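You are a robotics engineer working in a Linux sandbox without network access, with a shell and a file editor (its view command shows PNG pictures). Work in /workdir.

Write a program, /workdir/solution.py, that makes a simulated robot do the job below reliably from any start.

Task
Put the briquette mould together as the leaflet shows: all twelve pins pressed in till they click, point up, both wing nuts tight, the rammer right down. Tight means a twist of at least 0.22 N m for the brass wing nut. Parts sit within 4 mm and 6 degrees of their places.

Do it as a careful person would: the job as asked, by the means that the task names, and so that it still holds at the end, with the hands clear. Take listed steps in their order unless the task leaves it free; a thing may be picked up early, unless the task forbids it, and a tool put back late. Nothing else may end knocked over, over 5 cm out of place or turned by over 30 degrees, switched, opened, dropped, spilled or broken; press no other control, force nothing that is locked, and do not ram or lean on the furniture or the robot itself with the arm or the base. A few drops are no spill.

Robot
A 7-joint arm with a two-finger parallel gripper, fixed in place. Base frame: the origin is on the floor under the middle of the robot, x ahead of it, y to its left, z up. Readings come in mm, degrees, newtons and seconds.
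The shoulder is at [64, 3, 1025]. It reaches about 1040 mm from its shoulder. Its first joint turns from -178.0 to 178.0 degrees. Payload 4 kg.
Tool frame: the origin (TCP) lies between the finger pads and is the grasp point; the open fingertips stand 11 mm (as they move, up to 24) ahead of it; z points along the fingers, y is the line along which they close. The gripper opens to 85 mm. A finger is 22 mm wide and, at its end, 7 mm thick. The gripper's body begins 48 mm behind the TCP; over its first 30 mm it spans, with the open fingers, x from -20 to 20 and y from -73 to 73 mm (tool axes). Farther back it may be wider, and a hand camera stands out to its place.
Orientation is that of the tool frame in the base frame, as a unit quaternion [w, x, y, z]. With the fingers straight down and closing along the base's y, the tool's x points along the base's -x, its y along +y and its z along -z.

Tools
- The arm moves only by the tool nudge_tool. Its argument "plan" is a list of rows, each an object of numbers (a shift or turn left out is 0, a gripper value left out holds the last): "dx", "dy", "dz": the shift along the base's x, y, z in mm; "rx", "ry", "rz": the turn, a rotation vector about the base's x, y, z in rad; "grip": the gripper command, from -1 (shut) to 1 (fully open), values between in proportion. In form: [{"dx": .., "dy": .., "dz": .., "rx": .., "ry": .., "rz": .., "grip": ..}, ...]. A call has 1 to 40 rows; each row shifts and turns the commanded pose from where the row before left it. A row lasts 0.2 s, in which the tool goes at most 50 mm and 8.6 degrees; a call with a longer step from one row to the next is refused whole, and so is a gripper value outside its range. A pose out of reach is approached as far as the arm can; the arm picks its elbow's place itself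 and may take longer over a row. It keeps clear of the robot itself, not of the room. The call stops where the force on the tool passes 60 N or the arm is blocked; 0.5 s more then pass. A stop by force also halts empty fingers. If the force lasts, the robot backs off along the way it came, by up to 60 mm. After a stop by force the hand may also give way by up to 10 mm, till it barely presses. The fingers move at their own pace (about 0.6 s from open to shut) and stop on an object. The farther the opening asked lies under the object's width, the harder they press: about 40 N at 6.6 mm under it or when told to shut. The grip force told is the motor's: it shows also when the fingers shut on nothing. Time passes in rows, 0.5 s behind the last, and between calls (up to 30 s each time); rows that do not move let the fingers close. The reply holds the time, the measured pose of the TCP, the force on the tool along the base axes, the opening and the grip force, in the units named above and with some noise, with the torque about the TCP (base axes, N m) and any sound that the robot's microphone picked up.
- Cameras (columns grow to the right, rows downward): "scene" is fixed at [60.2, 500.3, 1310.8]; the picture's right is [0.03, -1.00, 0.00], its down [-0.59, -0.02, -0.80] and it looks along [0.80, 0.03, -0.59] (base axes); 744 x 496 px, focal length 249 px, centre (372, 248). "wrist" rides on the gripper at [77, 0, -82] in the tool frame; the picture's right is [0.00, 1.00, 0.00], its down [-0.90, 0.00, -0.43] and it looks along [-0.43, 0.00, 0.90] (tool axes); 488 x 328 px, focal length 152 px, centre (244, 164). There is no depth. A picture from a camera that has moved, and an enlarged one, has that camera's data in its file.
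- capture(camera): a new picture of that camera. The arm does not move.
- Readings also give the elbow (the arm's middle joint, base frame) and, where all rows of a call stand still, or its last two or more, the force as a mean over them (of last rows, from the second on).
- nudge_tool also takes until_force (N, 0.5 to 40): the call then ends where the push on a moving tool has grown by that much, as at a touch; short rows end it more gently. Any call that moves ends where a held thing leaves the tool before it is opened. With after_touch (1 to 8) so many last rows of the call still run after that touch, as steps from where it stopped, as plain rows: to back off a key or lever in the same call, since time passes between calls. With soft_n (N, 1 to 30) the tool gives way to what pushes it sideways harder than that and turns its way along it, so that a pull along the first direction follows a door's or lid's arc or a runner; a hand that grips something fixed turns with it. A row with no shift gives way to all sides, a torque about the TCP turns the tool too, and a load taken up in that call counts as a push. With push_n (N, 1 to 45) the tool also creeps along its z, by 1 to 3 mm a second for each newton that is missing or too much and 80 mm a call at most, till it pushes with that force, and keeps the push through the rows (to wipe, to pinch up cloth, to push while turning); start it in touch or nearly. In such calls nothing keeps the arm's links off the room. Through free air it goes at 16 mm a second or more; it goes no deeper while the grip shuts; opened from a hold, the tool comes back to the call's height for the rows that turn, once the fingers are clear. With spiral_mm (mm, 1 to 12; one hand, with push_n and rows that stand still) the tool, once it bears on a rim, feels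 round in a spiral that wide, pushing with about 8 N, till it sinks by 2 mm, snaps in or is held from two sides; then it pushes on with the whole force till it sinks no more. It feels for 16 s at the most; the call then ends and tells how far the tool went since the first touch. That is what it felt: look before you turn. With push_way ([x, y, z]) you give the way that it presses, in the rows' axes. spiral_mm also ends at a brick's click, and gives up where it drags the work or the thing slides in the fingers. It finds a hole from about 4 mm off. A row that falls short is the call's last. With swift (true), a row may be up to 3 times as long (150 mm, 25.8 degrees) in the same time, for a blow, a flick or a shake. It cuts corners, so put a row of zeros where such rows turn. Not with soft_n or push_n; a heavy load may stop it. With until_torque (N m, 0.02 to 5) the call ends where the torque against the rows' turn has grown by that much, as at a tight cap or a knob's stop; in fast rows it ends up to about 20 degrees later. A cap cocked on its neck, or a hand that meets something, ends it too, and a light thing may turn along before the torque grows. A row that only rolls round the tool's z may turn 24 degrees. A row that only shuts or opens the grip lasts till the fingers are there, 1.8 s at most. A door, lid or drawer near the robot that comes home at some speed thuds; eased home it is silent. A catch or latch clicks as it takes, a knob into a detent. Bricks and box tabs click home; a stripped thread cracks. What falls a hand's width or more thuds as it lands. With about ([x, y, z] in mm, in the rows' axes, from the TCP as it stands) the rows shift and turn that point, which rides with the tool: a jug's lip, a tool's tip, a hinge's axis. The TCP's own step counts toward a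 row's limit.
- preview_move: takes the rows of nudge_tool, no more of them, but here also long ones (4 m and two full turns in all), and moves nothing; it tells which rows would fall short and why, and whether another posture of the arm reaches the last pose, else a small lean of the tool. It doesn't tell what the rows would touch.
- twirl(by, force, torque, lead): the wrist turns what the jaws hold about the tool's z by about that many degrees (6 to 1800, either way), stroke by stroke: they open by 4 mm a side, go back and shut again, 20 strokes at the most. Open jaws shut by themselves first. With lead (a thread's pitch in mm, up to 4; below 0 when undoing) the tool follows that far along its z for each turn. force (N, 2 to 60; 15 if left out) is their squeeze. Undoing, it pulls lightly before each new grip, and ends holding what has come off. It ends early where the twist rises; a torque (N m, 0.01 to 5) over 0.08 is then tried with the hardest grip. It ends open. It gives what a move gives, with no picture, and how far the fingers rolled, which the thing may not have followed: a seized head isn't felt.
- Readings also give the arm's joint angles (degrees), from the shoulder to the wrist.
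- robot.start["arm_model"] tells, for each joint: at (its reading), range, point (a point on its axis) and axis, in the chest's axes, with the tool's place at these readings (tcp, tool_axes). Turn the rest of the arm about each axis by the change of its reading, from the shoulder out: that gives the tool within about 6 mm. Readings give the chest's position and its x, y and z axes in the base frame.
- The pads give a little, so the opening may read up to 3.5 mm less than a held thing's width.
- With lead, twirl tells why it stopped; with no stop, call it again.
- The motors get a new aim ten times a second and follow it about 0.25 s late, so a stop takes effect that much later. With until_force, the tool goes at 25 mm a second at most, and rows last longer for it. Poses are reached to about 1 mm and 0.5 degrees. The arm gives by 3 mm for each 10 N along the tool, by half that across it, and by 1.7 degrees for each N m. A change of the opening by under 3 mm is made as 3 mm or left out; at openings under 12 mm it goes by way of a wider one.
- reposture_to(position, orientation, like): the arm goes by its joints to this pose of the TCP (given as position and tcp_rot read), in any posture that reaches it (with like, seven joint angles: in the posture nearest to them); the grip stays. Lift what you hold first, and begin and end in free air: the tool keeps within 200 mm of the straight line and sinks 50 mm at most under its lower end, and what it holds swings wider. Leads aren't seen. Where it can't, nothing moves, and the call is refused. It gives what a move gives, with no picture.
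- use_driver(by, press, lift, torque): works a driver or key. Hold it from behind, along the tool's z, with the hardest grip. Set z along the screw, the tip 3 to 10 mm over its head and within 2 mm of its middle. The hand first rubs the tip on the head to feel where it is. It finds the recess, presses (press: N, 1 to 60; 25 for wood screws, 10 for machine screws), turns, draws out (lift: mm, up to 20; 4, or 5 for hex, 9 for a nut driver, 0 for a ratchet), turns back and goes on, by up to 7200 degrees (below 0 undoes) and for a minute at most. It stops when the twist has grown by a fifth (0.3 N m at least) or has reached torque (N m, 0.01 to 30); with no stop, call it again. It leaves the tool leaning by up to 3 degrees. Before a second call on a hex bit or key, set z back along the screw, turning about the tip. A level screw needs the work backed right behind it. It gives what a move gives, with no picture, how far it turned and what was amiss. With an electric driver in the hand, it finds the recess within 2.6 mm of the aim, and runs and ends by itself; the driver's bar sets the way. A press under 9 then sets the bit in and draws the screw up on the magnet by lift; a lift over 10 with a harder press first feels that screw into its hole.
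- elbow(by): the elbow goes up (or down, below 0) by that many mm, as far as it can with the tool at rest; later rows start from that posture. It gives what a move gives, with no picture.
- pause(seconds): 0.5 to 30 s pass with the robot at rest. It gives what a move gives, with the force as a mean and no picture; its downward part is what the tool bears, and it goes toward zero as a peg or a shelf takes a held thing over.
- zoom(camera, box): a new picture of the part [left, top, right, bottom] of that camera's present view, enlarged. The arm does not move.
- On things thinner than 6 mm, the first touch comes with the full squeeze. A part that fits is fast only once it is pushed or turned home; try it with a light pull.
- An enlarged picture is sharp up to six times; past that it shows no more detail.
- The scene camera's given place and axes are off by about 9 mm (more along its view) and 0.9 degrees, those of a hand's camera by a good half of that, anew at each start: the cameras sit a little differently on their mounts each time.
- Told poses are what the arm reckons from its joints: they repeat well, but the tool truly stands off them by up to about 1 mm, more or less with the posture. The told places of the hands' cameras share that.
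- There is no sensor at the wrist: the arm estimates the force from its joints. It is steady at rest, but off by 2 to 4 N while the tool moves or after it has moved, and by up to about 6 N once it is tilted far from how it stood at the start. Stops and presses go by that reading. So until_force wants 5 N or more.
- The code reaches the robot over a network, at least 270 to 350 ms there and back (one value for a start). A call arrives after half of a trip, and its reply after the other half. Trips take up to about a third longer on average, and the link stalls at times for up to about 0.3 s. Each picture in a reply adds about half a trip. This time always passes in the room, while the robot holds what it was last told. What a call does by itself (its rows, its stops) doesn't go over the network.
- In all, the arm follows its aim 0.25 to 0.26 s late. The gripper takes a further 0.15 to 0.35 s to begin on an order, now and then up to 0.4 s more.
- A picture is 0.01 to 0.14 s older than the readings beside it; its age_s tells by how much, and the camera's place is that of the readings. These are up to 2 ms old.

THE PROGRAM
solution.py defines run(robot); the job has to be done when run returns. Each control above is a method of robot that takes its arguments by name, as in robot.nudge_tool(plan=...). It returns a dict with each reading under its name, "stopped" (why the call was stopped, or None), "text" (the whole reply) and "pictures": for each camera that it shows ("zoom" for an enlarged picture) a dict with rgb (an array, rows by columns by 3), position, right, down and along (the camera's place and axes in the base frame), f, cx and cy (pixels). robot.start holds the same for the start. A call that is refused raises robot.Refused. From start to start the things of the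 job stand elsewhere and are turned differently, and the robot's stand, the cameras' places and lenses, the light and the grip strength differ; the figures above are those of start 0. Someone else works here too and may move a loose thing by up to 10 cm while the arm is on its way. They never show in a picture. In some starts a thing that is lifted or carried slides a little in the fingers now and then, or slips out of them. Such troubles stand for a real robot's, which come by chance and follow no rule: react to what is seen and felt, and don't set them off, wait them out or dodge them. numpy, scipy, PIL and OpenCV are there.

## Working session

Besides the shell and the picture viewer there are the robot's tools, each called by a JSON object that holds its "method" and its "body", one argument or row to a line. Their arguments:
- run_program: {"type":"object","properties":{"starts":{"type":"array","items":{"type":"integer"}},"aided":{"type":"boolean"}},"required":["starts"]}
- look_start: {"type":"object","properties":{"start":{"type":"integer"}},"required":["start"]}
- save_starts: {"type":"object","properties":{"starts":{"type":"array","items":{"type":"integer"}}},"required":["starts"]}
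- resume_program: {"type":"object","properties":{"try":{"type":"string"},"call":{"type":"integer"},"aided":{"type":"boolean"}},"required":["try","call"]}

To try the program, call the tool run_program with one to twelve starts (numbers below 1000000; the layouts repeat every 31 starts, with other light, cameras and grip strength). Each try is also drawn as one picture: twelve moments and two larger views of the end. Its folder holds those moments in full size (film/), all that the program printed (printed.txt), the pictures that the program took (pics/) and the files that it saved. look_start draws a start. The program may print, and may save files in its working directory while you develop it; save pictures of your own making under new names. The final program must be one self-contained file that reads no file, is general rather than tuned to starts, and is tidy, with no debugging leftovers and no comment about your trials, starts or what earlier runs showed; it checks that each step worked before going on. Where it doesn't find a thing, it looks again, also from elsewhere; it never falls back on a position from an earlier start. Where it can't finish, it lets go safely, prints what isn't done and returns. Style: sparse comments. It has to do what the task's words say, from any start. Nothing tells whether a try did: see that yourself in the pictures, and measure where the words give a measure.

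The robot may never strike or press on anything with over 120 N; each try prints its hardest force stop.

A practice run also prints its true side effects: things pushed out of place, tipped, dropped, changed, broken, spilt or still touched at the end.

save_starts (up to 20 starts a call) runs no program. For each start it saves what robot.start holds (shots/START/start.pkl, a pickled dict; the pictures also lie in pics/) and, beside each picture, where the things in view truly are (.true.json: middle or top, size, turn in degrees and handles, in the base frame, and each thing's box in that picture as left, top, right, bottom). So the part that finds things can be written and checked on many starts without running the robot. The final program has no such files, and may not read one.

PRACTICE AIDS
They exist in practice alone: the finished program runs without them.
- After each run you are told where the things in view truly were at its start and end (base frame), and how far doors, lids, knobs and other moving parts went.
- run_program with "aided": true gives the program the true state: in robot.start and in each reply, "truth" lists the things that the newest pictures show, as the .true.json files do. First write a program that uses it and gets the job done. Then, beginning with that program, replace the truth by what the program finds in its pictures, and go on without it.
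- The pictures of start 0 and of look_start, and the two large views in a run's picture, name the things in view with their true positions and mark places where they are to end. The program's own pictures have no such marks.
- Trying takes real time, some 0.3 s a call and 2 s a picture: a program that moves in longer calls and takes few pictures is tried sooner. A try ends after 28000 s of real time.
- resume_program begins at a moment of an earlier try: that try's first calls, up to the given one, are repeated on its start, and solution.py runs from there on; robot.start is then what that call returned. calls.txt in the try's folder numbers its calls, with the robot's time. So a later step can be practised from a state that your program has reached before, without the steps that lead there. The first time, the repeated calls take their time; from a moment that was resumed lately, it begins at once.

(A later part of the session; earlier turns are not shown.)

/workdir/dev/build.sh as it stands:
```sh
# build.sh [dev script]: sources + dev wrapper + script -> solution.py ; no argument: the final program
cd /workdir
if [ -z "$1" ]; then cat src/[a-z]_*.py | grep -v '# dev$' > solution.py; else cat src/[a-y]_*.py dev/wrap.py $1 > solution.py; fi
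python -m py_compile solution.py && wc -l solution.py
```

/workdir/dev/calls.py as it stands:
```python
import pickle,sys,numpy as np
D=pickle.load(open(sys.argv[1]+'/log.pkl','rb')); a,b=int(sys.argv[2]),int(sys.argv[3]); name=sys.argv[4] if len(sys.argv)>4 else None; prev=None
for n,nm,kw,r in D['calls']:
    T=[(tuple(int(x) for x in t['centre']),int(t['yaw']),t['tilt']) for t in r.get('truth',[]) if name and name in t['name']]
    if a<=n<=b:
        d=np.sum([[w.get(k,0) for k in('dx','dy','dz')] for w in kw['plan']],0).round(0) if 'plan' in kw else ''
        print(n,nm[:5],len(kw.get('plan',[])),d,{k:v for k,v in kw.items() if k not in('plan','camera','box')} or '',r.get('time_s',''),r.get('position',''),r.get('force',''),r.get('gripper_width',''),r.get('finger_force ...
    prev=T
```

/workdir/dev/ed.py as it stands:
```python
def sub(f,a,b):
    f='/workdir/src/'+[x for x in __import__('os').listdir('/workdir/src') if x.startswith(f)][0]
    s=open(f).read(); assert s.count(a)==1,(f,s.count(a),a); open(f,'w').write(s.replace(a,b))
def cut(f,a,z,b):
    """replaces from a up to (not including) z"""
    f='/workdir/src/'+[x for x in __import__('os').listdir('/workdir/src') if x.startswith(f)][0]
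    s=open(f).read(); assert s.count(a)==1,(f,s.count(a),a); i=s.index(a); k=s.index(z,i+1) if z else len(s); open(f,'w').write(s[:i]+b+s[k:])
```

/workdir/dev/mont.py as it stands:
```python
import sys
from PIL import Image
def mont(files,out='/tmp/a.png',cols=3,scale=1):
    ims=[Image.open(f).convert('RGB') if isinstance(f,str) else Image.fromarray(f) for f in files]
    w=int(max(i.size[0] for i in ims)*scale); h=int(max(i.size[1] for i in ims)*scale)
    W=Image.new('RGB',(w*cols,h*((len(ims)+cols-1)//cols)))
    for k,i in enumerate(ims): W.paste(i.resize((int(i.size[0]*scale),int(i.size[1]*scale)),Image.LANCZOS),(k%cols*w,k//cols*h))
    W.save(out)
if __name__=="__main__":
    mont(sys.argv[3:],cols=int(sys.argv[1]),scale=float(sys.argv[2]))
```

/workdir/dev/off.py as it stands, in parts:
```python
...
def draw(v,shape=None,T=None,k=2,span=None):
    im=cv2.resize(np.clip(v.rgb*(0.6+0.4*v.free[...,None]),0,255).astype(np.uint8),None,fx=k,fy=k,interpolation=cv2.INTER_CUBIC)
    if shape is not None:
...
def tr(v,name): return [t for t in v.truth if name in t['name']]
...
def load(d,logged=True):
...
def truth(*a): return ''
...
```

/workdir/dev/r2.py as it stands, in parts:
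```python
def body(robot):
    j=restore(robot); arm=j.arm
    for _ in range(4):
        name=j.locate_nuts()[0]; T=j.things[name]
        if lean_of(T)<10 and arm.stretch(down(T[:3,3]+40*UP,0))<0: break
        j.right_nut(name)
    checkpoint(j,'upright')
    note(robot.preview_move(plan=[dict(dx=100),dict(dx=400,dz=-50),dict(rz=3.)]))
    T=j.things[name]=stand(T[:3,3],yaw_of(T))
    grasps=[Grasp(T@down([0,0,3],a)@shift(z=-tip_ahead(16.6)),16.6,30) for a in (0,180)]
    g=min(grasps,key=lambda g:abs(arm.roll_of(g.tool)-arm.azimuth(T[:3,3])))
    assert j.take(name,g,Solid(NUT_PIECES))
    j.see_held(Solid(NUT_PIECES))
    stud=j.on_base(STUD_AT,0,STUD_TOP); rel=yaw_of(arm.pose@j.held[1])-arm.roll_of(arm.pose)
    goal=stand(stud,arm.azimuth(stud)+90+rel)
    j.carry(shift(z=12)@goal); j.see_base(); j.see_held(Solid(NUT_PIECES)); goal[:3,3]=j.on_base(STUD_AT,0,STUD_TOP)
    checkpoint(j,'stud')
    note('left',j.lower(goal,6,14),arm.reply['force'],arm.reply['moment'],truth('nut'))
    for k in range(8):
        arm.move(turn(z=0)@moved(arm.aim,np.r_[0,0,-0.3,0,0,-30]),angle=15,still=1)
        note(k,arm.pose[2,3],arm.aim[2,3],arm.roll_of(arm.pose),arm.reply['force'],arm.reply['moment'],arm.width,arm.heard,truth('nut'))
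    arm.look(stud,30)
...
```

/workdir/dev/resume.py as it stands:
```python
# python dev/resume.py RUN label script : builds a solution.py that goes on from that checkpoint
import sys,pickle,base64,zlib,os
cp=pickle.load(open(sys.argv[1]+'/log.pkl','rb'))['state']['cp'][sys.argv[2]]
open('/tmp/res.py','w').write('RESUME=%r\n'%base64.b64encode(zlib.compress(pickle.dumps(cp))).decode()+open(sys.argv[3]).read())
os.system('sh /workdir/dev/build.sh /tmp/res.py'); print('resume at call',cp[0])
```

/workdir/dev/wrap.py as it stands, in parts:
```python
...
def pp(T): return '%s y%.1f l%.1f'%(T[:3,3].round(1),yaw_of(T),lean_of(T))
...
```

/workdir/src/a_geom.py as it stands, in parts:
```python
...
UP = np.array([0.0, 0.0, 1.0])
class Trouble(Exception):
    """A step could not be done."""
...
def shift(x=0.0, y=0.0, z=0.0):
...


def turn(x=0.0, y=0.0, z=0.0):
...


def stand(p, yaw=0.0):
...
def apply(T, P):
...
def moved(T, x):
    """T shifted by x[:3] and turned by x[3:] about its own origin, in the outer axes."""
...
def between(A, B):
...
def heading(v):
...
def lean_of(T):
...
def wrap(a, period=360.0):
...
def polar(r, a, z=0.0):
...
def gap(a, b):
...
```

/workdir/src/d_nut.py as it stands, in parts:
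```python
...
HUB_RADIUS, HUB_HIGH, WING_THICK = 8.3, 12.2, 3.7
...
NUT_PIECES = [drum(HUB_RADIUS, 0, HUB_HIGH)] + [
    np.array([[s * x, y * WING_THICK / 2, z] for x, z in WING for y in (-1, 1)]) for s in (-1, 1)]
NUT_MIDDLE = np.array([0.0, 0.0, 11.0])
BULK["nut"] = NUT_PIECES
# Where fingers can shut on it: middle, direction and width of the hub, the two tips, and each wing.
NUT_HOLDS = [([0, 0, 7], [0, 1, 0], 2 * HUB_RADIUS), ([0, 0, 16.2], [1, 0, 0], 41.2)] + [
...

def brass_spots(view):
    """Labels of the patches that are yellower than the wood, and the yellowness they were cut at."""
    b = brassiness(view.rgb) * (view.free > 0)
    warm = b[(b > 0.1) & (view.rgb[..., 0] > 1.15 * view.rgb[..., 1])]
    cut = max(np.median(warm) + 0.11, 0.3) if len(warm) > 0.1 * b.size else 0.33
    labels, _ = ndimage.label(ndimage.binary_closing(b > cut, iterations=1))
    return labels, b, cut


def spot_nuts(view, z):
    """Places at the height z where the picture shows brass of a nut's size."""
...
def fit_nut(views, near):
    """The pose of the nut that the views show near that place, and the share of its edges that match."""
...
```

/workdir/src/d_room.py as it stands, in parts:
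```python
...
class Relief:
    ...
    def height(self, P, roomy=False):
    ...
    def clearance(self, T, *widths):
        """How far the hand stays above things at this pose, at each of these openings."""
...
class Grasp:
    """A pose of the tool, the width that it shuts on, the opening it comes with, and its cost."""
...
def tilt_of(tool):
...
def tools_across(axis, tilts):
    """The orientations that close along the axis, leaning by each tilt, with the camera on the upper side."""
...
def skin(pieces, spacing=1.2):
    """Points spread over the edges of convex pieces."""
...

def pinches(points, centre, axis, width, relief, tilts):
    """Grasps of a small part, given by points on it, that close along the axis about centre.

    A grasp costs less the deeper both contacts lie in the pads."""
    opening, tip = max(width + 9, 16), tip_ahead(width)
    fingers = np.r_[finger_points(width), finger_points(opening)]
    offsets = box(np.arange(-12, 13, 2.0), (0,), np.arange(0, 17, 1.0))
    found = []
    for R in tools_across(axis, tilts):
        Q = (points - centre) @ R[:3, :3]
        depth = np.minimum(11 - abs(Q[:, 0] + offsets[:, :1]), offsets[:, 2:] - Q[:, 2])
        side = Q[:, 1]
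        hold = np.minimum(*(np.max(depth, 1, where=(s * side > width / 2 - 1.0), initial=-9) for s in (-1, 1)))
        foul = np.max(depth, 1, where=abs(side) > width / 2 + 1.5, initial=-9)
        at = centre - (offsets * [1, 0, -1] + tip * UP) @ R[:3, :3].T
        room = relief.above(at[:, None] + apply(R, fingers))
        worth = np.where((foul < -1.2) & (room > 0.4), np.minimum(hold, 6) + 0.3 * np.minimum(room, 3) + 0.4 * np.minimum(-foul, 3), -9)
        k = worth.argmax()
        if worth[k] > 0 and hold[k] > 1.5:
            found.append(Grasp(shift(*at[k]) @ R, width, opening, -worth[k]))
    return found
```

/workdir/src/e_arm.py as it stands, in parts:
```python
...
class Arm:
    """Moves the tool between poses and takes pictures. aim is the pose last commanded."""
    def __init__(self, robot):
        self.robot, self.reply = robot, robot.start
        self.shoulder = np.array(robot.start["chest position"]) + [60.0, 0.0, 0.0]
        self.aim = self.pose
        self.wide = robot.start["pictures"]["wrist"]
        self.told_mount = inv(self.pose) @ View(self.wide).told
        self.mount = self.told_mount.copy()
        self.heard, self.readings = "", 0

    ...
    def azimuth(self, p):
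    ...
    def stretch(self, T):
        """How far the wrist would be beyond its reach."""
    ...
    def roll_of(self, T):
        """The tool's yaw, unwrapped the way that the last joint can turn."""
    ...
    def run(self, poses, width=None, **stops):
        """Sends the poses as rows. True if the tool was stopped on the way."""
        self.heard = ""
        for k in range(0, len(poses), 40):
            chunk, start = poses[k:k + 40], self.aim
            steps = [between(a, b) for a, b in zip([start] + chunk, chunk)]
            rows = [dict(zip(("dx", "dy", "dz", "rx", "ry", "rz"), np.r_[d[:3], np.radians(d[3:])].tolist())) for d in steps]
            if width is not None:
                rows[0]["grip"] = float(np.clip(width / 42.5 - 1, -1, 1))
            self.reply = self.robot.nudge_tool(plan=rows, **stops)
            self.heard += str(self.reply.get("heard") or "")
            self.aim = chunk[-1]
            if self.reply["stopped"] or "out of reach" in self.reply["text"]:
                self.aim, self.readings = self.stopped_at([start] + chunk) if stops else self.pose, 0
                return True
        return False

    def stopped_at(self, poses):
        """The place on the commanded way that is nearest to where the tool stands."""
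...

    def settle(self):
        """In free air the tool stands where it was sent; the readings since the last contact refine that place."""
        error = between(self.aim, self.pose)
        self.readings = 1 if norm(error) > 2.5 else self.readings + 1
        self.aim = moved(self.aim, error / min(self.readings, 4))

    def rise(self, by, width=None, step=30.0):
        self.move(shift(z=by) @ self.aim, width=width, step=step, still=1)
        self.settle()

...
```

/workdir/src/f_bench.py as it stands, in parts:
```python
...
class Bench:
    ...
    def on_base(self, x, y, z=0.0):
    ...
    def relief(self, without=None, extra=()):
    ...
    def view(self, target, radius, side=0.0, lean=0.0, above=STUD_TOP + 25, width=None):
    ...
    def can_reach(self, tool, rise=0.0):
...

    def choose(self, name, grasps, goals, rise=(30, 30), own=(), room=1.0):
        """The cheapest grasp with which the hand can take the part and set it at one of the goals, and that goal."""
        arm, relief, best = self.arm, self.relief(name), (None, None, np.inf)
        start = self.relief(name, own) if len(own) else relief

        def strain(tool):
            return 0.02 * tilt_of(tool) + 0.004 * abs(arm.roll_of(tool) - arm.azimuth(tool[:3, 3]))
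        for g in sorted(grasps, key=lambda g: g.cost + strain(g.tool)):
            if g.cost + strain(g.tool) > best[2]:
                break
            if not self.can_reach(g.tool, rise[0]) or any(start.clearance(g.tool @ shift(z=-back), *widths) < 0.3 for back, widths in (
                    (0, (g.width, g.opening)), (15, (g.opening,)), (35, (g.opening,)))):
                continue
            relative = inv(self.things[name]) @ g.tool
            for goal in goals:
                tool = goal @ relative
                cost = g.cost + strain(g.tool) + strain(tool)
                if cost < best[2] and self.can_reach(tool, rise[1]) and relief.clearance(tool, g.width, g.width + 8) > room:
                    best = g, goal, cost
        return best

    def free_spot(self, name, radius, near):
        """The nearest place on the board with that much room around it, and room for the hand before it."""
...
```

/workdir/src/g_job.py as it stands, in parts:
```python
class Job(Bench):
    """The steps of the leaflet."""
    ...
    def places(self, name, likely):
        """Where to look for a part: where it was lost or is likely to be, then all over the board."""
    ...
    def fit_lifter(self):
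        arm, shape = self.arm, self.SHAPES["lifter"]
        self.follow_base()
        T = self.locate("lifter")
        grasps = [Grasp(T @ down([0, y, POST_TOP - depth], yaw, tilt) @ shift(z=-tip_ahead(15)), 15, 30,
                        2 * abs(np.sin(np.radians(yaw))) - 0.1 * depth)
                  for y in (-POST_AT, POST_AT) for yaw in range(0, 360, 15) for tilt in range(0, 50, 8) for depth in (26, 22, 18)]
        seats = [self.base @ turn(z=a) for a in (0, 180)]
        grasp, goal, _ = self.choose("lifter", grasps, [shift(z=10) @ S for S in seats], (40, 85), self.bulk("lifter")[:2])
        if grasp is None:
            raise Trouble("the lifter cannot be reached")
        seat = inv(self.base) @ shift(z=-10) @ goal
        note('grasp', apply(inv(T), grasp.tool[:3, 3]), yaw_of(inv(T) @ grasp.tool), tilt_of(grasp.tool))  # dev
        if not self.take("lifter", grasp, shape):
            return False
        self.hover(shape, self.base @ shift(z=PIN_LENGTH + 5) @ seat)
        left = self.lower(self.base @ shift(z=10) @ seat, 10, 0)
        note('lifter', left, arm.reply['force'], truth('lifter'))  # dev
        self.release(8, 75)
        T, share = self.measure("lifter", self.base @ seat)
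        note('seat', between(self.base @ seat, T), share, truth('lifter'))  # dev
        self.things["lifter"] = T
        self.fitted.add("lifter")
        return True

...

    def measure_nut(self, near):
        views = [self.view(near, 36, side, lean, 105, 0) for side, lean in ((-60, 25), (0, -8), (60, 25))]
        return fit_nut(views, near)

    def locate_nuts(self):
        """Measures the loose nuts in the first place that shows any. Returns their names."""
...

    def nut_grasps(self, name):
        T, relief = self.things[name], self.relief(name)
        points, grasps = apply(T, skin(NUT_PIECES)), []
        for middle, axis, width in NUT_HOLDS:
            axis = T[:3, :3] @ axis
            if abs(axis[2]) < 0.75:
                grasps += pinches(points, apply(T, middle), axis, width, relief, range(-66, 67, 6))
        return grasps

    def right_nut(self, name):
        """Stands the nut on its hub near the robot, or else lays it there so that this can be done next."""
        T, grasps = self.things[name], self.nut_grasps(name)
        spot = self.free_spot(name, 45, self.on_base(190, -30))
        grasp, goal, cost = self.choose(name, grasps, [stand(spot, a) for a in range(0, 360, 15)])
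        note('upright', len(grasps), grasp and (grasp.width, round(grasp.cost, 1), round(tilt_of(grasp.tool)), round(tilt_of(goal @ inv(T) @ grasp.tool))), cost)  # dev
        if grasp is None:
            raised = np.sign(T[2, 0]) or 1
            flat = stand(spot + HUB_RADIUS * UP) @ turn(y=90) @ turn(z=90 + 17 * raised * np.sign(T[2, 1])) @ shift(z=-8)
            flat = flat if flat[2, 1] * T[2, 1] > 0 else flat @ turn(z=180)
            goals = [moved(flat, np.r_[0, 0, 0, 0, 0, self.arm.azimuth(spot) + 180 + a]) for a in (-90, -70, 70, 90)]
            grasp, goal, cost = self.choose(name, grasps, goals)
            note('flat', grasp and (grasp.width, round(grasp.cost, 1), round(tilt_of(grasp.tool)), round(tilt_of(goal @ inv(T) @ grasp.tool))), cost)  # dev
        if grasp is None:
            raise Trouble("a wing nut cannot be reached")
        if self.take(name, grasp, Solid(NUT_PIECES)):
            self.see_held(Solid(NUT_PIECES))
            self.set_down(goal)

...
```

```bash
cd /workdir && python - <<'E'
exec(open('/workdir/dev/ed.py').read())
sub('f_','''own=(), room=1.0):
        """The cheapest grasp with which the hand can take the part and set it at one of the goals, and that goal."""''','''own=(), costs=None):
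        """The cheapest grasp with which the hand can take the part and set it at one of the goals, that goal and the cost."""''')
sub('f_','''            for goal in goals:
                tool = goal @ relative
                cost = g.cost + strain(g.tool) + strain(tool)''','''            for goal, extra in zip(goals, costs or [0.0] * len(goals)):
                tool = goal @ relative
                cost = g.cost + strain(g.tool) + strain(tool) + extra''')
sub('f_','g.width + 8) > room:','g.width + 8) > 0.5:')
cut('g_','            raised = np.sign(T[2, 0])','            note(\'flat\'','''            roll = np.copysign(17, T[2, 0])
            flat = shift(z=HUB_RADIUS) @ turn(y=90) @ turn(z=180 - np.copysign(90 - roll, T[2, 1])) @ shift(z=-NUT_MIDDLE[2])
            pointing = heading(apply(flat, [np.copysign(0.52, roll), 0, 0.86]) - flat[:3, 3])
            angles = range(-165, 181, 15)
            goals = [stand(spot, self.arm.azimuth(spot) + a - pointing) @ flat for a in angles]
            grasp, goal, cost = self.choose(name, grasps, goals, costs=[max(abs(abs(a) - 110) - 15, 0) / 10 for a in angles])
''')
sub('g_','self.free_spot(name, 45, self.on_base(190, -30))','self.free_spot(name, 50, self.on_base(160, -50))')
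E
cat > /tmp/t3.py <<'E'
exec(open('/workdir/dev/off.py').read())
import sys
rng=np.random.default_rng(int(sys.argv[1]))
data=pickle.load(open('/tmp/nuts.pkl','rb')); res=[]
LOGS=[]
def note(*a): LOGS.append(a)
for it in range(int(sys.argv[2])):
    d,things,N=data[rng.integers(len(data))]
    j=Job.__new__(Job); a=j.arm=Arm.__new__(Arm); a.shoulder=np.array([60,0,1025.]); j.things=dict(things); j.seated=list(range(12)); j.fitted=set(); B=j.base
    j.things['board']=B@shift(0,60,-20); j.things['lifter']=B; j.things['barrel']=B@shift(z=4.5)
    u,v=rng.uniform(300,440),rng.choice([rng.uniform(-95,50),-135],p=[.7,.3]); roll=rng.choice([17,-17,0],p=[.45,.45,.1])
    T=B@stand([u,v,-20-12*(v<-110)+8.3],rng.uniform(0,360))@turn(y=90)@turn(z=90+roll+180*rng.integers(2))@shift(z=-11)
    name='nut 0'; j.things[name]=T; LOGS.clear()
    j.take=lambda *a:True; j.see_held=lambda s:0; j.set_down=lambda g:j.things.__setitem__(name,g)
    for n in range(4):
        try: j.right_nut(name)
        except Trouble as e: LOGS.append((str(e),)); break
        if lean_of(j.things[name])<5: break
    print('uv %.0f %.0f roll %d dist %.0f axis %4.0f:'%(u,v,roll,gap(T[:3,3],a.shoulder),wrap(heading(T[:,2])-a.azimuth(T[:3,3]))),*['%s(w%.0f h%.1f %d>%d)'%(l[0][0],*l[-2]) if len(l)>1 and l[-2] else l[0][0]+'-' for l in LOGS])
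E
time python /tmp/t3.py 1 30
```

```text
uv 433 -135 roll 17 dist 764 axis  112: u(w9 h-7.6 55>40)
uv 357 -15 roll -17 dist 745 axis  137: u(w9 h-7.3 23>67)
uv 410 -51 roll 17 dist 638 axis   89: u(w9 h-7.5 61>37)
uv 337 14 roll -17 dist 661 axis  -64: u- f- a-
uv 401 -17 roll 17 dist 645 axis  -65: u- f(w9 h-8.1 15>14) u(w9 h-7.7 67>34)
uv 316 -135 roll -17 dist 675 axis  -79: u(w9 h-7.4 23>67)
uv 374 -28 roll -17 dist 798 axis -104: u(w9 h-7.9 67>34)
uv 336 27 roll -17 dist 714 axis -143: u(w9 h-7.7 67>34)
uv 415 -135 roll 17 dist 716 axis -117: u(w9 h-7.4 23>67)
uv 311 -135 roll -17 dist 506 axis  118: u- f(w9 h-6.0 19>19) u- f(w9 h-8.1 14>14) u(w9 h-7.9 67>34)
uv 301 -135 roll -17 dist 519 axis   53: u- f(w9 h-5.1 33>33) u- f(w9 h-8.1 14>14) u(w9 h-7.9 67>34)
uv 390 -135 roll 17 dist 735 axis  131: u(w9 h-7.9 67>34)
uv 359 -10 roll -17 dist 631 axis  -87: u(w9 h-7.7 67>34)
uv 424 1 roll -17 dist 840 axis   28: u- f(w9 h-7.7 33>33) u- f(w9 h-8.1 14>14) u(w9 h-7.8 67>34)
uv 309 25 roll 17 dist 654 axis   56: u- f- a-
uv 325 -38 roll 17 dist 730 axis   97: u(w9 h-7.5 55>40)
uv 389 -135 roll -17 dist 591 axis  113: u(w9 h-5.6 55>40)
uv 388 22 roll -17 dist 693 axis   18: u- f(w9 h-8.1 16>16) u- f(w9 h-8.1 14>14) u(w9 h-7.8 67>34)
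uv 334 -58 roll 17 dist 604 axis -149: u(w9 h-7.7 67>34)
uv 318 -40 roll -17 dist 646 axis  114: u(w9 h-7.2 23>67)
uv 418 10 roll 17 dist 744 axis   86: u(w9 h-7.7 67>34)
uv 328 -54 roll 17 dist 657 axis  153: u(w9 h-7.9 67>34)
uv 408 -135 roll -17 dist 633 axis  -76: u(w9 h-7.3 23>67)
uv 370 -84 roll 17 dist 740 axis    0: u- f(w9 h-7.8 28>28) u(w9 h-7.6 61>37)
uv 410 -135 roll -17 dist 591 axis   12: u- f(w9 h-8.1 14>14) u(w9 h-7.8 67>34)
uv 356 -135 roll 17 dist 609 axis -145: u(w9 h-7.8 67>34)
uv 355 -135 roll 17 dist 522 axis  -60: u- f(w9 h-6.0 19>19) u(w9 h-7.9 67>34)
uv 397 -19 roll 17 dist 783 axis  -74: u- f(w9 h-8.1 19>19) u(w9 h-7.8 67>34)
uv 438 15 roll -17 dist 870 axis   89: u- f- a-
uv 371 -93 roll 0 dist 564 axis   52: u(w9 h-4.8 30>65)
real	0m22.474s
user	0m22.253s
sys	0m0.360s
```

```bash
cd /workdir && cat > /tmp/t4.py <<'E'
s=open('/tmp/t3.py').read().replace("    print('uv","""    if LOGS[-1][0][0]=='a':
        T=j.things[name]; G=j.nut_grasps(name); R=j.relief(name); print(len(G),pp(T),R.height(T[:3,3]),pp(inv(B)@stand(j.free_spot(name,50,j.on_base(160,-50)))))
        for g in G[::4]: print(round(g.cost,1),round(tilt_of(g.tool)),round(g.tool[2,0],2),round(a.stretch(g.tool)),round(a.roll_of(g.tool)-a.azimuth(g.tool[:3,3])),j.can_reach(g.tool,30),[round(R.clearance(g.tool@shift(z=-b),g.width,g.opening),1) for b in (0,15,35)])
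        break
    print('uv""")
exec(s)
E
python /tmp/t4.py 1 5 | tail -14
```

```text
uv 357 -15 roll -17 dist 745 axis  137: u(w9 h-7.3 23>67)
uv 410 -51 roll 17 dist 638 axis   89: u(w9 h-7.5 61>37)
42 [707.64 133.85 754.98] yaw 38.1 lean 90.0 746.795 [160. -48. -20.] yaw 45.0 lean 0.0
-7.9 67 -0.88 24 -93 False [np.float64(-40.2), np.float64(-34.3), np.float64(-20.9)]
-5.7 44 -0.65 16 -93 False [np.float64(4.0), np.float64(14.8), np.float64(29.2)]
-7.3 23 -0.3 14 -93 False [np.float64(0.7), np.float64(14.5), np.float64(32.9)]
-8.1 16 0.1 20 -94 False [np.float64(4.4), np.float64(18.9), np.float64(38.1)]
-7.4 33 0.48 33 -94 False [np.float64(2.1), np.float64(14.6), np.float64(31.4)]
-4.6 55 0.78 50 -95 False [np.float64(6.5), np.float64(15.0), np.float64(26.4)]
-7.3 38 -0.57 36 86 False [np.float64(3.3), np.float64(15.0), np.float64(30.7)]
-8.1 19 -0.2 23 86 False [np.float64(3.2), np.float64(17.4), np.float64(36.4)]
-7.9 19 0.2 15 87 False [np.float64(2.3), np.float64(16.5), np.float64(35.5)]
-4.8 38 0.57 15 87 False [np.float64(1.1), np.float64(12.9), np.float64(28.6)]
-7.6 61 0.84 21 87 False [np.float64(1.7), np.float64(8.9), np.float64(18.6)]
```

```bash
cd /workdir && python - <<'E'
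exec(open('/workdir/dev/ed.py').read())
cut('d_n','# Where fingers can shut on it','\n\n\ndef brass_spots','''

def nut_holds(points):
    """Ways to shut the fingers on a nut: the points that they would meet, the direction, and how far that is askew."""
    yield points[np.hypot(points[:, 0], points[:, 1]) < HUB_RADIUS + 0.1], np.array([0.0, 1.0, 0.0]), 0
    for askew in (0, -17, 17):
        yield points[points[:, 2] > HUB_HIGH + 1], polar(1.0, askew), abs(askew)
    for s in (-1, 1):
        along = np.array([0.517 * s, 0, 0.856])
        for askew in (0, -16, 16, -32, 32, -48, 48):
            yield points[points @ along > 15], turn(*askew * along)[:3, :3] @ [0.856 * s, 0, -0.517], abs(askew)''')
sub('f_','return 0.02 * tilt_of(tool) + 0.004','return (tilt_of(tool) / 45) ** 2 + 0.004')
cut('g_','    def nut_grasps(self','        if grasp is None:\n            raise Trouble("a wing nut cannot','''    def nut_grasps(self, name, most_askew):
        T, relief, points, grasps = self.things[name], self.relief(name), skin(NUT_PIECES), []
        for met, axis, askew in nut_holds(points):
            side = met @ axis
            middle = met.mean(0) + ((side.min() + side.max()) / 2 - side.mean()) * axis
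            if askew <= most_askew and abs(T[2, :3] @ axis) < 0.75:
                grasps += pinches(apply(T, points), apply(T, middle), T[:3, :3] @ axis, np.ptp(side), relief, 0.08 * askew)
        return grasps

    def lying_goals(self, name, spot, upright):
        """Ways to lay the nut at the spot with the same side up, and what it would cost to stand it up from each."""
        T = self.things[name]
        roll = 180 - np.copysign(90 - np.copysign(17, T[2, 0]), T[2, 1])
        goals = [stand(spot + HUB_RADIUS * UP, a) @ turn(y=90) @ turn(z=roll) @ shift(*-NUT_MIDDLE) for a in range(0, 360, 15)]
        self.things[name], costs = goals[0], []
        grasps = self.nut_grasps(name, 0)
        for G in goals:
            self.things[name] = G
            turned = [Grasp(G @ inv(goals[0]) @ g.tool, g.width, g.opening, g.cost) for g in grasps]
            costs.append(min(self.choose(name, turned, upright[::2])[2], 6))
        self.things[name] = T
        return goals, list(ndimage.uniform_filter1d(np.array(costs, float) - min(costs), 3, mode="wrap"))

    def right_nut(self, name):
        """Stands the nut on its hub near the robot, or else lays it there so that this can be done next."""
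        T, spot = self.things[name], self.free_spot(name, 50, self.on_base(175, -50))
        upright = [stand(spot, a) for a in range(0, 360, 15)]
        grasp, goal, cost = self.choose(name, self.nut_grasps(name, 20), upright)
        note('upright', grasp and (round(grasp.width), round(grasp.cost, 1), round(tilt_of(grasp.tool)), round(tilt_of(goal @ inv(T) @ grasp.tool))), cost)  # dev
        if cost > -1.5:
            goals, costs = self.lying_goals(name, spot, upright)
            other = self.choose(name, self.nut_grasps(name, 50), goals, costs=costs)
            grasp, goal, cost = other if other[2] < cost - 2 else (grasp, goal, cost)
            note('flat', grasp and (round(grasp.width), round(grasp.cost, 1), round(tilt_of(grasp.tool)), round(tilt_of(goal @ inv(T) @ grasp.tool))), cost)  # dev
''')
sub('d_r','def pinches(points, centre, axis, width, relief, tilts):','def pinches(points, centre, axis, width, relief, cost=0.0):')
sub('d_r','for R in tools_across(axis, tilts):','for R in tools_across(axis, range(-66, 67, 6)):')
sub('d_r','opening, -worth[k]))','opening, cost - worth[k]))')
E
time python /tmp/t3.py 1 30
```

```text
uv 433 -135 roll 17 dist 764 axis  112: u(w10 h-7.4 61>37)
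uv 357 -15 roll -17 dist 745 axis  137: u(w10 h-7.7 61>37)
uv 410 -51 roll 17 dist 638 axis   89: u(w10 h-7.0 23>67)
uv 337 14 roll -17 dist 661 axis  -64: u(w10 h-6.0 30>65)
uv 401 -17 roll 17 dist 645 axis  -65: u(w10 h-2.8 32>63) f(w10 h-8.1 15>14) u(w10 h-7.7 61>37)
uv 316 -135 roll -17 dist 675 axis  -79: u(w10 h-8.1 67>34)
uv 374 -28 roll -17 dist 798 axis -104: u(w10 h-7.9 61>37)
uv 336 27 roll -17 dist 714 axis -143: u(w10 h-8.0 67>34)
uv 415 -135 roll 17 dist 716 axis -117: u(w10 h-7.3 23>67)
uv 311 -135 roll -17 dist 506 axis  118: u(w10 h-3.0 55>37) f(w10 h-5.3 19>19) u(w10 h-8.0 67>34)
uv 301 -135 roll -17 dist 519 axis   53: u(w40 h-2.7 36>54) f(w10 h-6.0 30>30) u(w10 h-7.3 23>67)
uv 390 -135 roll 17 dist 735 axis  131: u(w10 h-8.0 61>37)
uv 359 -10 roll -17 dist 631 axis  -87: u(w10 h-7.7 61>37)
uv 424 1 roll -17 dist 840 axis   28: u- f(w10 h-6.6 30>30) u(w10 h-6.2 30>65)
uv 309 25 roll 17 dist 654 axis   56: u(w10 h-6.2 30>65)
uv 325 -38 roll 17 dist 730 axis   97: u(w10 h-6.7 28>62)
uv 389 -135 roll -17 dist 591 axis  113: u(w10 h-4.0 67>34) f(w10 h-6.7 28>28) u(w10 h-7.9 61>37)
uv 388 22 roll -17 dist 693 axis   18: u- f(w10 h-8.1 16>16) u(w10 h-7.3 23>67)
uv 334 -58 roll 17 dist 604 axis -149: u(w10 h-7.7 61>37)
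uv 318 -40 roll -17 dist 646 axis  114: u(w10 h-7.2 23>67)
uv 418 10 roll 17 dist 744 axis   86: u(w10 h-7.7 61>37)
uv 328 -54 roll 17 dist 657 axis  153: u(w10 h-7.9 61>37)
uv 408 -135 roll -17 dist 633 axis  -76: u(w10 h-8.0 67>34)
uv 370 -84 roll 17 dist 740 axis    0: u- f(w10 h-7.9 28>28) u(w10 h-8.0 67>34)
uv 410 -135 roll -17 dist 591 axis   12: u- f(w10 h-8.1 14>14) u(w10 h-7.3 23>67)
uv 356 -135 roll 17 dist 609 axis -145: u(w10 h-8.0 67>34)
uv 355 -135 roll 17 dist 522 axis  -60: u(w10 h-1.5 60>41) f(w10 h-6.1 19>19) u(w10 h-7.9 67>34)
uv 397 -19 roll 17 dist 783 axis  -74: u- f(w10 h-8.1 19>19) u(w10 h-8.0 67>34)
uv 438 15 roll -17 dist 870 axis   89: u- f(w10 h-4.6 32>32) u(w10 h-7.9 61>37)
uv 371 -93 roll 0 dist 564 axis   52: u(w10 h-4.8 30>65)
real	1m32.504s
user	1m32.215s
sys	0m0.303s
```

```bash
cd /workdir && python dev/resume.py runs/013_start7 barrel dev/r2.py
```

```text
1521 solution.py
resume at call 265
```

{"method": "resume_program", "body": {
  "try": "013_start7",
  "call": 265,
  "aided": true
}}

```text
start 7: the program ran to its end; ended at 760 s after 114 calls; force stops 0; side effects: none; picture: runs/015_start7/film.png
truly, at the start (base frame, mm): briquette lifter middle [689.0, 202.0, 767.0], turned -45.0 degrees; mould barrel middle [946.0, 167.0, 784.0], turned 155.0 degrees; coal rammer middle [507.0, 651.0, 805.0], turned 73.0 degrees; core pin middle [286.0, 527.0, 789.0], turned -45.0 degrees; core pin middle [317.0, 496.0, 789.0], turned -45.0 degrees; core pin middle [348.0, 465.0, 789.0], turned -45.0 degrees; core pin middle [380.0, 434.0, 789.0], turned -45.0 degrees; core pin middle [322.0, 562.0, 789.0], turned -45.0 degrees; core pin middle [353.0, 531.0, 789.0], turned -45.0 degrees; core pin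 middle [384.0, 500.0, 789.0], turned -45.0 degrees; core pin middle [415.0, 469.0, 789.0], turned -45.0 degrees; core pin middle [357.0, 598.0, 789.0], turned -45.0 degrees; core pin middle [388.0, 567.0, 789.0], turned -45.0 degrees; core pin middle [419.0, 535.0, 789.0], turned -45.0 degrees; core pin middle [450.0, 504.0, 789.0], turned -45.0 degrees; brass wing nut middle [787.0, 53.0, 755.0], turned 131.0 degrees
truly, at the end (base frame, mm): briquette lifter middle [537.0, 353.0, 787.0], turned -45.0 degrees; mould barrel middle [539.0, 354.0, 809.0], turned 135.0 degrees; coal rammer middle [507.0, 651.0, 805.0], turned 73.0 degrees; core pin middle [551.0, 320.0, 793.0], turned -46.0 degrees; core pin middle [551.0, 387.0, 793.0], turned -42.0 degrees; core pin middle [522.0, 354.0, 793.0], turned -45.0 degrees; core pin middle [552.0, 354.0, 794.0], turned -44.0 degrees; core pin middle [523.0, 320.0, 794.0], turned -43.0 degrees; core pin middle [537.0, 339.0, 794.0], turned -45.0 degrees; core pin middle [537.0, 369.0, 794.0], turned -45.0 degrees; core pin middle [571.0, 340.0, 793.0], turned -43.0 degrees; core pin middle [571.0, 368.0, 794.0], turned -46.0 degrees; brass wing nut middle [633.0, 197.0, 755.0], turned -90.0 degrees; brass wing nut middle [622.0, 198.0, 760.0], turned -23.0 degrees; tea cloth middle [465.0, 897.0, 754.0], its own corners [[451.0, 961.0, 736.0], [526.0, 867.0, 736.0], [445.0, 896.0, 776.0], [377.0, 968.0, 736.0]], 24% lying open; six-dot tile middle [157.0, 950.0, 740.0], turned 46.0 degrees
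Traceback (most recent call last):
  File "solution.py", line 1485, in guarded
    try: body(Spy(robot))
         ~~~~^^^^^^^^^^^^
  File "solution.py", line 1502, in body
    name=j.locate_nuts()[0]; T=j.things[name]
         ~~~~~~~~~~~~~^^
  File "solution.py", line 1394, in locate_nuts
    raise Trouble("a wing nut was not found")
<run_path>.Trouble: a wing nut was not found
```

```bash
cd /workdir && cut -c1-600 runs/015_start7/notes.txt
```

```text
[273 523] nut [789.1  50.5 752.4] 0.91 ('[390.8 -47.  -11.6] y175.5 l90.9', array([ 0.3,  1. , -0. ])) [([789.0, 51.0, 755.0], 130.0, 90)]
[279 538] nut [772.  114.5 752.4] 0.84 ('[324.3 -11.6 -11.3] y170.9 l90.0', array([ 0.3,  0.9, -0. ])) []
[279 538] upright None inf
[279 538] flat (10, np.float64(-6.8), 6, 7) -6.21
[281 551] check nut 0 [-0.2 -0.  -0.   0.   0.   0. ] 0.9
[283 556] take nut 0 [ 1.2  0.  -0.6  0.2 -0.1 -0.2] tilt 6.04 width 10.16 10.8 [-1.1, 1.5, 2.2] [([789.0, 50.0, 755.0], 129.0, 90)]
[285 558] held nut 0 [ 0.  -0.3 -0.7  0.2 -0.5 -1.1] 0.89 [780.8  43.1 775.9] y129.7 l90.3 []
[288 568] set nut 0 -2.98 10.5 [([632.0, 194.0, 756.0], -91.0, 88)]
[298 588] nut [768.2 121.8 752.4] 0.85 ('[324.4 -11.5 -11.1] y170.7 l91.9', array([ 0.3,  0.9, -0. ])) []
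[298 588] upright None inf
[298 588] flat (10, np.float64(-6.8), 6, 8) -6.16
[300 602] check nut 0 [-0.3 -0.2 -0.   0.   0.  -0.1] 0.93
[302 606] take nut 0 [-1.4  0.7 -0.7  0.   0.1 -0.1] tilt 6.0 width 10.16 10.8 [-0.5, 1.0, 1.9] []
[304 608] held nut 0 [-1.4  0.4 -1.1 -0.6 -1.7  0.8] 0.84 [757.2 116.5 776. ] y126.8 l90.9 []
[307 618] set nut 0 12.68 10.0 [([633.0, 197.0, 755.0], -90.0, 90)]
[317 637] nut [626.1 198.2 752.4] 0.0 False [([633.0, 197.0, 755.0], -90.0, 90)]
[333 665] nut [626.3 196.  752.4] 0.0 False [([633.0, 197.0, 755.0], -90.0, 90)]
[345 689] nut [217.9 375.9 752.4] 0.0 False []
[351 704] nut [228.7 434.6 752.4] 0.0 False []
[369 737] nut [ 28.7 634.6 752.4] 0.0 False []
[377 755] nut [ 40.9 635.6 752.4] 0.0 False []
[379 760] Traceback (most recent call last):
  File "solution.py", line 1485, in guarded
    try: body(Spy(robot))
         ~~~~^^^^^^^^^^^^
  File "solution.py", line 1502, in body
    name=j.locate_nuts()[0]; T=j.things[name]
         ~~~~~~~~~~~~~^^
  File "solution.py", line 1394, in locate_nuts
    raise Trouble("a wing nut was not found")
<run_path>.Trouble: a wing nut was not found
```

```bash
cd /workdir && python dev/calls.py runs/015_start7 280 290 | cut -c1-200;  python dev/calls.py runs/015_start7 297 303 | cut -c1-200; python - <<'E'
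import pickle
D=pickle.load(open('/workdir/runs/015_start7/log.pkl','rb'))
for n,nm,kw,r in D['calls']:
    if n in (278,280,282,297,299,301): print(n,r['joint angles'],r['text'][-120:].replace('\n','|'))
E
```

```text
280 nudge 35 [ 74. 110. -82.]  551.4 [785.6, 67.5, 813.0] [0.0, 1.3, 0.6] 18.8 0.0   
281 zoom 0          
282 nudge 8 [  1.   3. -35.] {'until_force': 12} 554.3 [786.0, 70.2, 777.7] [-0.8, 1.8, 1.4] 18.8 0.0   
283 nudge 2 [0. 0. 0.]  555.9 [785.8, 70.3, 778.4] [-1.1, 1.5, 2.2] 10.8 39.4   
284 nudge 4 [ 0.  0. 22.]  557.6 [786.2, 70.0, 800.3] [0.2, 1.7, 0.1] 10.8 40.1   
285 zoom 0          
286 nudge 30 [-164.  105.    0.]  564.9 [622.0, 175.5, 800.4] [-0.1, 0.2, -0.7] 10.8 39.6   
287 nudge 2 [-0.  0.  0.]  566.2 [622.1, 175.5, 800.4] [-0.1, 0.4, -0.7] 10.8 39.4   
288 nudge 5 [  0.   0. -25.] {'until_force': 6.0} 568.0 [621.7, 175.6, 775.5] [0.8, -0.3, 3.1] 10.5 40.1   
289 nudge 2 [0. 0. 0.]  569.6 [621.7, 175.9, 775.5] [1.2, 0.6, 1.2] 19.5 0.1   
290 nudge 4 [ 3.  1. 35.]  571.3 [624.5, 177.4, 810.0] [-0.9, 0.1, 1.6] 19.5 0.1   
297 nudge 17 [ -14. -154.   -0.]  587.7 [707.1, -36.5, 895.3] [-0.5, 0.1, 0.5] 0.0 31.7   
298 zoom 0          
299 nudge 36 [ 57. 175. -82.]  601.5 [763.2, 139.8, 813.3] [-2.1, 2.2, 0.1] 18.8 0.1   
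300 zoom 0          
301 nudge 8 [  1.   3. -35.] {'until_force': 12} 604.4 [763.8, 142.2, 777.9] [-0.4, 1.1, 1.7] 18.8 0.1   
302 nudge 2 [0. 0. 0.]  606.1 [763.9, 142.1, 778.3] [-0.5, 1.0, 1.9] 10.8 39.6   
303 nudge 4 [ 0.  0. 22.]  607.7 [764.0, 142.7, 800.1] [0.0, 0.1, 0.3] 10.8 40.0   
278 [-18.8, 53.5, -20.4, 54.4, 2.0, 70.1, 75.2] z of: [280.0, -120.0]|chest position: [0.2, 0.1, 1024.9]|chest axes: [[1.0, 0.0, 0.0], [0.0, 1.0, 0.0], [0.0, 0.0, 1.0]]
280 [5.2, 71.7, 12.2, 25.1, -17.3, 81.1, -108.8]  z of: [70.0, -290.0]|chest position: [0.2, 0.1, 1024.9]|chest axes: [[1.0, 0.0, 0.0], [0.0, 1.0, 0.0], [0.0, 0.0, 1.0]]
282 [5.6, 73.5, 12.0, 27.5, -17.5, 77.0, -108.3]  z of: [70.0, -290.0]|chest position: [0.2, 0.1, 1024.9]|chest axes: [[1.0, 0.0, 0.0], [0.0, 1.0, 0.0], [0.0, 0.0, 1.0]]
297 [-20.9, 54.1, -26.9, 55.3, 7.5, 69.6, 72.7] z of: [270.0, -120.0]|chest position: [0.2, 0.1, 1024.9]|chest axes: [[1.0, 0.0, 0.0], [0.0, 1.0, 0.0], [0.0, 0.0, 1.0]]
299 [11.7, 67.8, 10.9, 33.8, -15.6, 75.9, -118.4]  z of: [60.0, -310.0]|chest position: [0.2, 0.1, 1024.9]|chest axes: [[1.0, 0.0, 0.0], [0.0, 1.0, 0.0], [0.0, 0.0, 1.0]]
301 [12.0, 70.1, 10.8, 35.3, -15.9, 72.2, -118.1]  z of: [60.0, -310.0]|chest position: [0.2, 0.1, 1024.9]|chest axes: [[1.0, 0.0, 0.0], [0.0, 1.0, 0.0], [0.0, 0.0, 1.0]]
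```

```bash
cd /workdir && python - <<'E'
exec(open('/workdir/dev/ed.py').read())
sub('e_','self.heard, self.readings = "", 0','self.heard = ""')
sub('e_','self.aim, self.readings = self.stopped_at([start] + chunk) if stops else self.pose, 0','self.aim = self.stopped_at([start] + chunk) if stops else self.pose')
cut('e_','    def settle(self):','    def rise(','''    def settle(self):
        """In free air, takes up where the tool really comes to stand, which changes with posture and load."""
        error = between(self.aim, self.pose)
        self.aim = moved(self.aim, error if norm(error) > 0.9 else error / 2)

''')
cut('g_','    def measure_nut(self','    def nut_grasps(','''    def measure_nut(self, name, near):
        """True if a nut other than the one already known lies there."""
        views = [self.view(near, 36, side, lean, 105, 0) for side, lean in ((-60, 25), (0, -8), (60, 25))]
        T, share = fit_nut(views, near)
        note('nut', name, near, share, T is not None and (pp(inv(self.base) @ T), T[2, :3].round(2)), truth('nut', near))  # dev
        if share > 0.6 and all(norm(apply(T, NUT_MIDDLE) - p) > 9 for p in self.nuts()):
            self.things[name] = T
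        return name in self.things

    def nuts(self):
        return [apply(T, NUT_MIDDLE) for name, T in self.things.items() if name.startswith("nut")]

    def locate_nut(self, name):
        near = self.on_base(370, -50)
        if name in self.things:
            near = apply(self.things.pop(name), NUT_MIDDLE)
            if self.measure_nut(name, near):
                return True
        tried = []
        for place in self.places("nut", near):
            for p in sorted(spot_nuts(self.view(place, 150, 0, -5, 150, 0), place[2] + 6), key=lambda p: gap(p, place)):
                fresh = all(gap(p, q) > 18 for q in tried + self.nuts())
                if fresh and abs(apply(inv(self.things["board"]), p)[1]) < 270 and gap(p, self.arm.shoulder) < 980:
                    tried.append(p)
                    if self.measure_nut(name, p):
                        return True
        return False

''')
s=open('/workdir/dev/r2.py').read()
s=s.replace("    for _ in range(4):\n        name=j.locate_nuts()[0]; T=j.things[name]","    name='nut 0'; j.locate_nut('nut 1')\n    for _ in range(4):\n        assert j.locate_nut(name); T=j.things[name]")
open('/workdir/dev/r2.py','w').write(s)
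E
python dev/resume.py runs/013_start7 barrel dev/r2.py
```

```text
1525 solution.py
resume at call 265
```

{"method": "resume_program", "body": {
  "try": "013_start7",
  "call": 265,
  "aided": true
}}

```text
start 7: the program ran to its end; ended at 664 s after 71 calls; force stops 0; side effects: bm nut2 is still touched; picture: runs/016_start7/film.png
truly, at the start (base frame, mm): briquette lifter middle [689.0, 202.0, 767.0], turned -45.0 degrees; mould barrel middle [946.0, 167.0, 784.0], turned 155.0 degrees; coal rammer middle [507.0, 651.0, 805.0], turned 73.0 degrees; core pin middle [286.0, 527.0, 789.0], turned -45.0 degrees; core pin middle [317.0, 496.0, 789.0], turned -45.0 degrees; core pin middle [348.0, 465.0, 789.0], turned -45.0 degrees; core pin middle [380.0, 434.0, 789.0], turned -45.0 degrees; core pin middle [322.0, 562.0, 789.0], turned -45.0 degrees; core pin middle [353.0, 531.0, 789.0], turned -45.0 degrees; core pin middle [384.0, 500.0, 789.0], turned -45.0 degrees; core pin middle [415.0, 469.0, 789.0], turned -45.0 degrees; core pin middle [357.0, 598.0, 789.0], turned -45.0 degrees; core pin middle [388.0, 567.0, 789.0], turned -45.0 degrees; core pin middle [419.0, 535.0, 789.0], turned -45.0 degrees; core pin middle [450.0, 504.0, 789.0], turned -45.0 degrees; brass wing nut middle [787.0, 53.0, 755.0], turned 131.0 degrees
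truly, at the end (base frame, mm): briquette lifter middle [537.0, 354.0, 787.0], turned -45.0 degrees; mould barrel middle [539.0, 354.0, 809.0], turned 135.0 degrees; coal rammer middle [507.0, 651.0, 805.0], turned 73.0 degrees; core pin middle [552.0, 320.0, 793.0], turned -46.0 degrees; core pin middle [551.0, 387.0, 793.0], turned -42.0 degrees; core pin middle [522.0, 354.0, 793.0], turned -45.0 degrees; core pin middle [553.0, 354.0, 794.0], turned -44.0 degrees; core pin middle [524.0, 320.0, 794.0], turned -43.0 degrees; core pin middle [523.0, 387.0, 793.0], turned -46.0 degrees; core pin middle [537.0, 339.0, 794.0], turned -45.0 degrees; core pin middle [537.0, 369.0, 793.0], turned -45.0 degrees; core pin middle [504.0, 340.0, 794.0], turned -48.0 degrees; core pin middle [504.0, 368.0, 794.0], turned -41.0 degrees; core pin middle [571.0, 340.0, 793.0], turned -43.0 degrees; core pin middle [571.0, 368.0, 793.0], turned -46.0 degrees; brass wing nut middle [789.0, 51.0, 755.0], turned 130.0 degrees
```

```bash
cd /workdir && cut -c1-600 runs/016_start7/notes.txt
```

```text
[273 523] nut nut 1 [789.2  50.4 752.4] 0.91 ('[390.7 -47.  -11.7] y175.6 l90.7', array([ 0.3,  0.9, -0. ])) [([789.0, 51.0, 755.0], 130.0, 90)]
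[281 541] nut nut 0 [772.4 114.4 752.4] 0.87 ('[324.3 -11.5 -11.1] y170.7 l91.2', array([ 0.3,  0.9, -0. ])) []
[281 541] upright None inf
[281 541] flat (10, np.float64(-6.8), 6, 7) -6.17
[283 555] check nut 0 [-0.3 -0.3 -0.  -0.   0.  -0. ] 0.93
[285 560] take nut 0 [ 0.4  0.2 -0.5 -0.1  0.   0.1] tilt 6.01 width 10.16 10.8 [-0.3, 0.0, 1.0] []
[287 562] held nut 0 [ 0.1  0.1 -1.2  0.1 -0.3 -0.4] 0.97 [758.2 115.7 775.8] y125.4 l90.9 []
[290 572] set nut 0 -3.17 10.5 []
[298 590] nut nut 0 [630.7 192.5 750.8] 0.83 ('[185.2 -37.9 -11.6] y-45.3 l89.7', array([0.3, 1. , 0. ])) []
[298 590] upright (10, np.float64(-8.0), 61, 37) -5.38
[300 597] check nut 0 [ 0.5  0.2  0.  -0.   0.   0. ] 0.94
[302 602] take nut 0 [-0.2 -0.1 -0.2  0.1  0.1 -0. ] tilt 60.95 width 9.53 10.5 [-0.2, 0.8, 3.7] []
[304 604] held nut 0 [0. 0. 0. 0. 0. 0.] 0.0 [642.3 195.9 776.9] y-90.3 l89.7 []
[307 615] set nut 0 0.8 10.0 []
[315 632] nut nut 0 [631.3 192.4 757.5] 0.9 ('[180.5 -46.9 -19.7] y135.7 l0.3', array([ 0., -0.,  1.])) []
[315 632] == checkpoint upright
[316 632] {'stopped': None, 'text': 'would fall short: row 2, 3 (row 2: joint 4 at its end (1 is at the shoulder); short by 304.0 mm and 0.0 degrees; no clear posture reaches the last pose from here)', 'would fall short': 'row 2, 3 (row 2: joint 4 at its end (1 is at the shoulder); short by 304.0 mm and 0.0 degrees; no clear posture reaches the last pose from here)', 'truth': [{'name': 'briquette lifter', 'centre': [537.0, 354.0, 787.0], 'size': [118.0, 172.0, 40.0], 'yaw': -45.0, 'tilt': 0, 'foot_top_z': [767.0, 807.0]}, {'name': 'mould barrel', 'centre': [539.0, 354.0, 809.0], 'size': [186.0
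[318 637] check nut 0 [-0.   0.3 -0.  -0.  -0.  -0.2] 0.85
[320 641] take nut 0 [ 0.1 -0.4 -0.   0.1  0.2  0. ] tilt 0.0 width 16.6 16.8 [0.9, -0.5, 1.3] []
[322 643] held nut 0 [-1.2 -0.1 -0.4  0.8  0.4  9.3] 0.29 [630.2 193.5 767.6] y99.9 l1.0 []
[324 647] base [ 0.   0.8 -0. ] 0.86
[325 647] held nut 0 [-3.7 -3.  -0.2 -2.7  3.   0.9] 0.43 [591.  293.8 871.6] y119.9 l4.0 []
[325 647] == checkpoint stud
[327 651] left -5.4 [-0.7, 0.4, 0.3] [0.13, -0.11, 0.24] [([789.0, 51.0, 755.0], 130.0, 90)]
[328 653] 0 881.6 881.53 89.03 [-1.5, -0.7, 2.4] [0.23, 0.04, 0.05] 16.8  [([789.0, 51.0, 755.0], 130.0, 90)]
[329 654] 1 881.5 881.23 58.82 [-3.5, 0.2, 3.3] [0.04, -0.34, 0.1] 16.8  [([789.0, 51.0, 755.0], 130.0, 90)]
[330 656] 2 881.4 880.93 28.82 [-3.3, 0.2, 4.0] [-0.07, -0.18, 0.1] 16.8  [([789.0, 51.0, 755.0], 130.0, 90)]
[331 657] 3 881.3 880.63 -1.15 [-3.5, -0.8, 3.8] [0.36, -0.28, -0.14] 16.8  [([789.0, 51.0, 755.0], 130.0, 90)]
[332 659] 4 881.2 880.33 -31.1 [-3.2, -0.1, 3.0] [0.08, -0.26, 0.15] 16.8  [([789.0, 51.0, 755.0], 130.0, 90)]
[333 660] 5 880.9 880.03 -61.08 [-3.7, -1.1, 2.7] [0.06, -0.19, 0.13] 16.8  [([789.0, 51.0, 755.0], 130.0, 90)]
[334 662] 6 880.8 879.73 -91.13 [-5.1, -0.8, 3.2] [0.16, -0.27, 0.05] 16.8  [([789.0, 51.0, 755.0], 130.0, 90)]
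[335 664] 7 880.7 879.43 -121.08 [-4.8, -1.4, 3.7] [0.34, -0.31, 0.17] 16.8  [([789.0, 51.0, 755.0], 130.0, 90)]
```

```bash
cd /workdir && cat > /tmp/t1.py <<'E'
exec(open('/workdir/dev/off.py').read())
V,_,D=load('runs/016_start7')
vs=[v for v in V if v.n in (300,304,315,318,322,324,325,336,287)]
print([v.n for v in vs],[len(tr(v,'nut')) for v in vs])
mont([draw(v,k=1) for v in vs],cols=3)
E
python /tmp/t1.py
```

```text
[287, 300, 304, 315, 318, 322, 324, 325, 336] [1, 1, 1, 1, 1, 1, 1, 1, 1]
```

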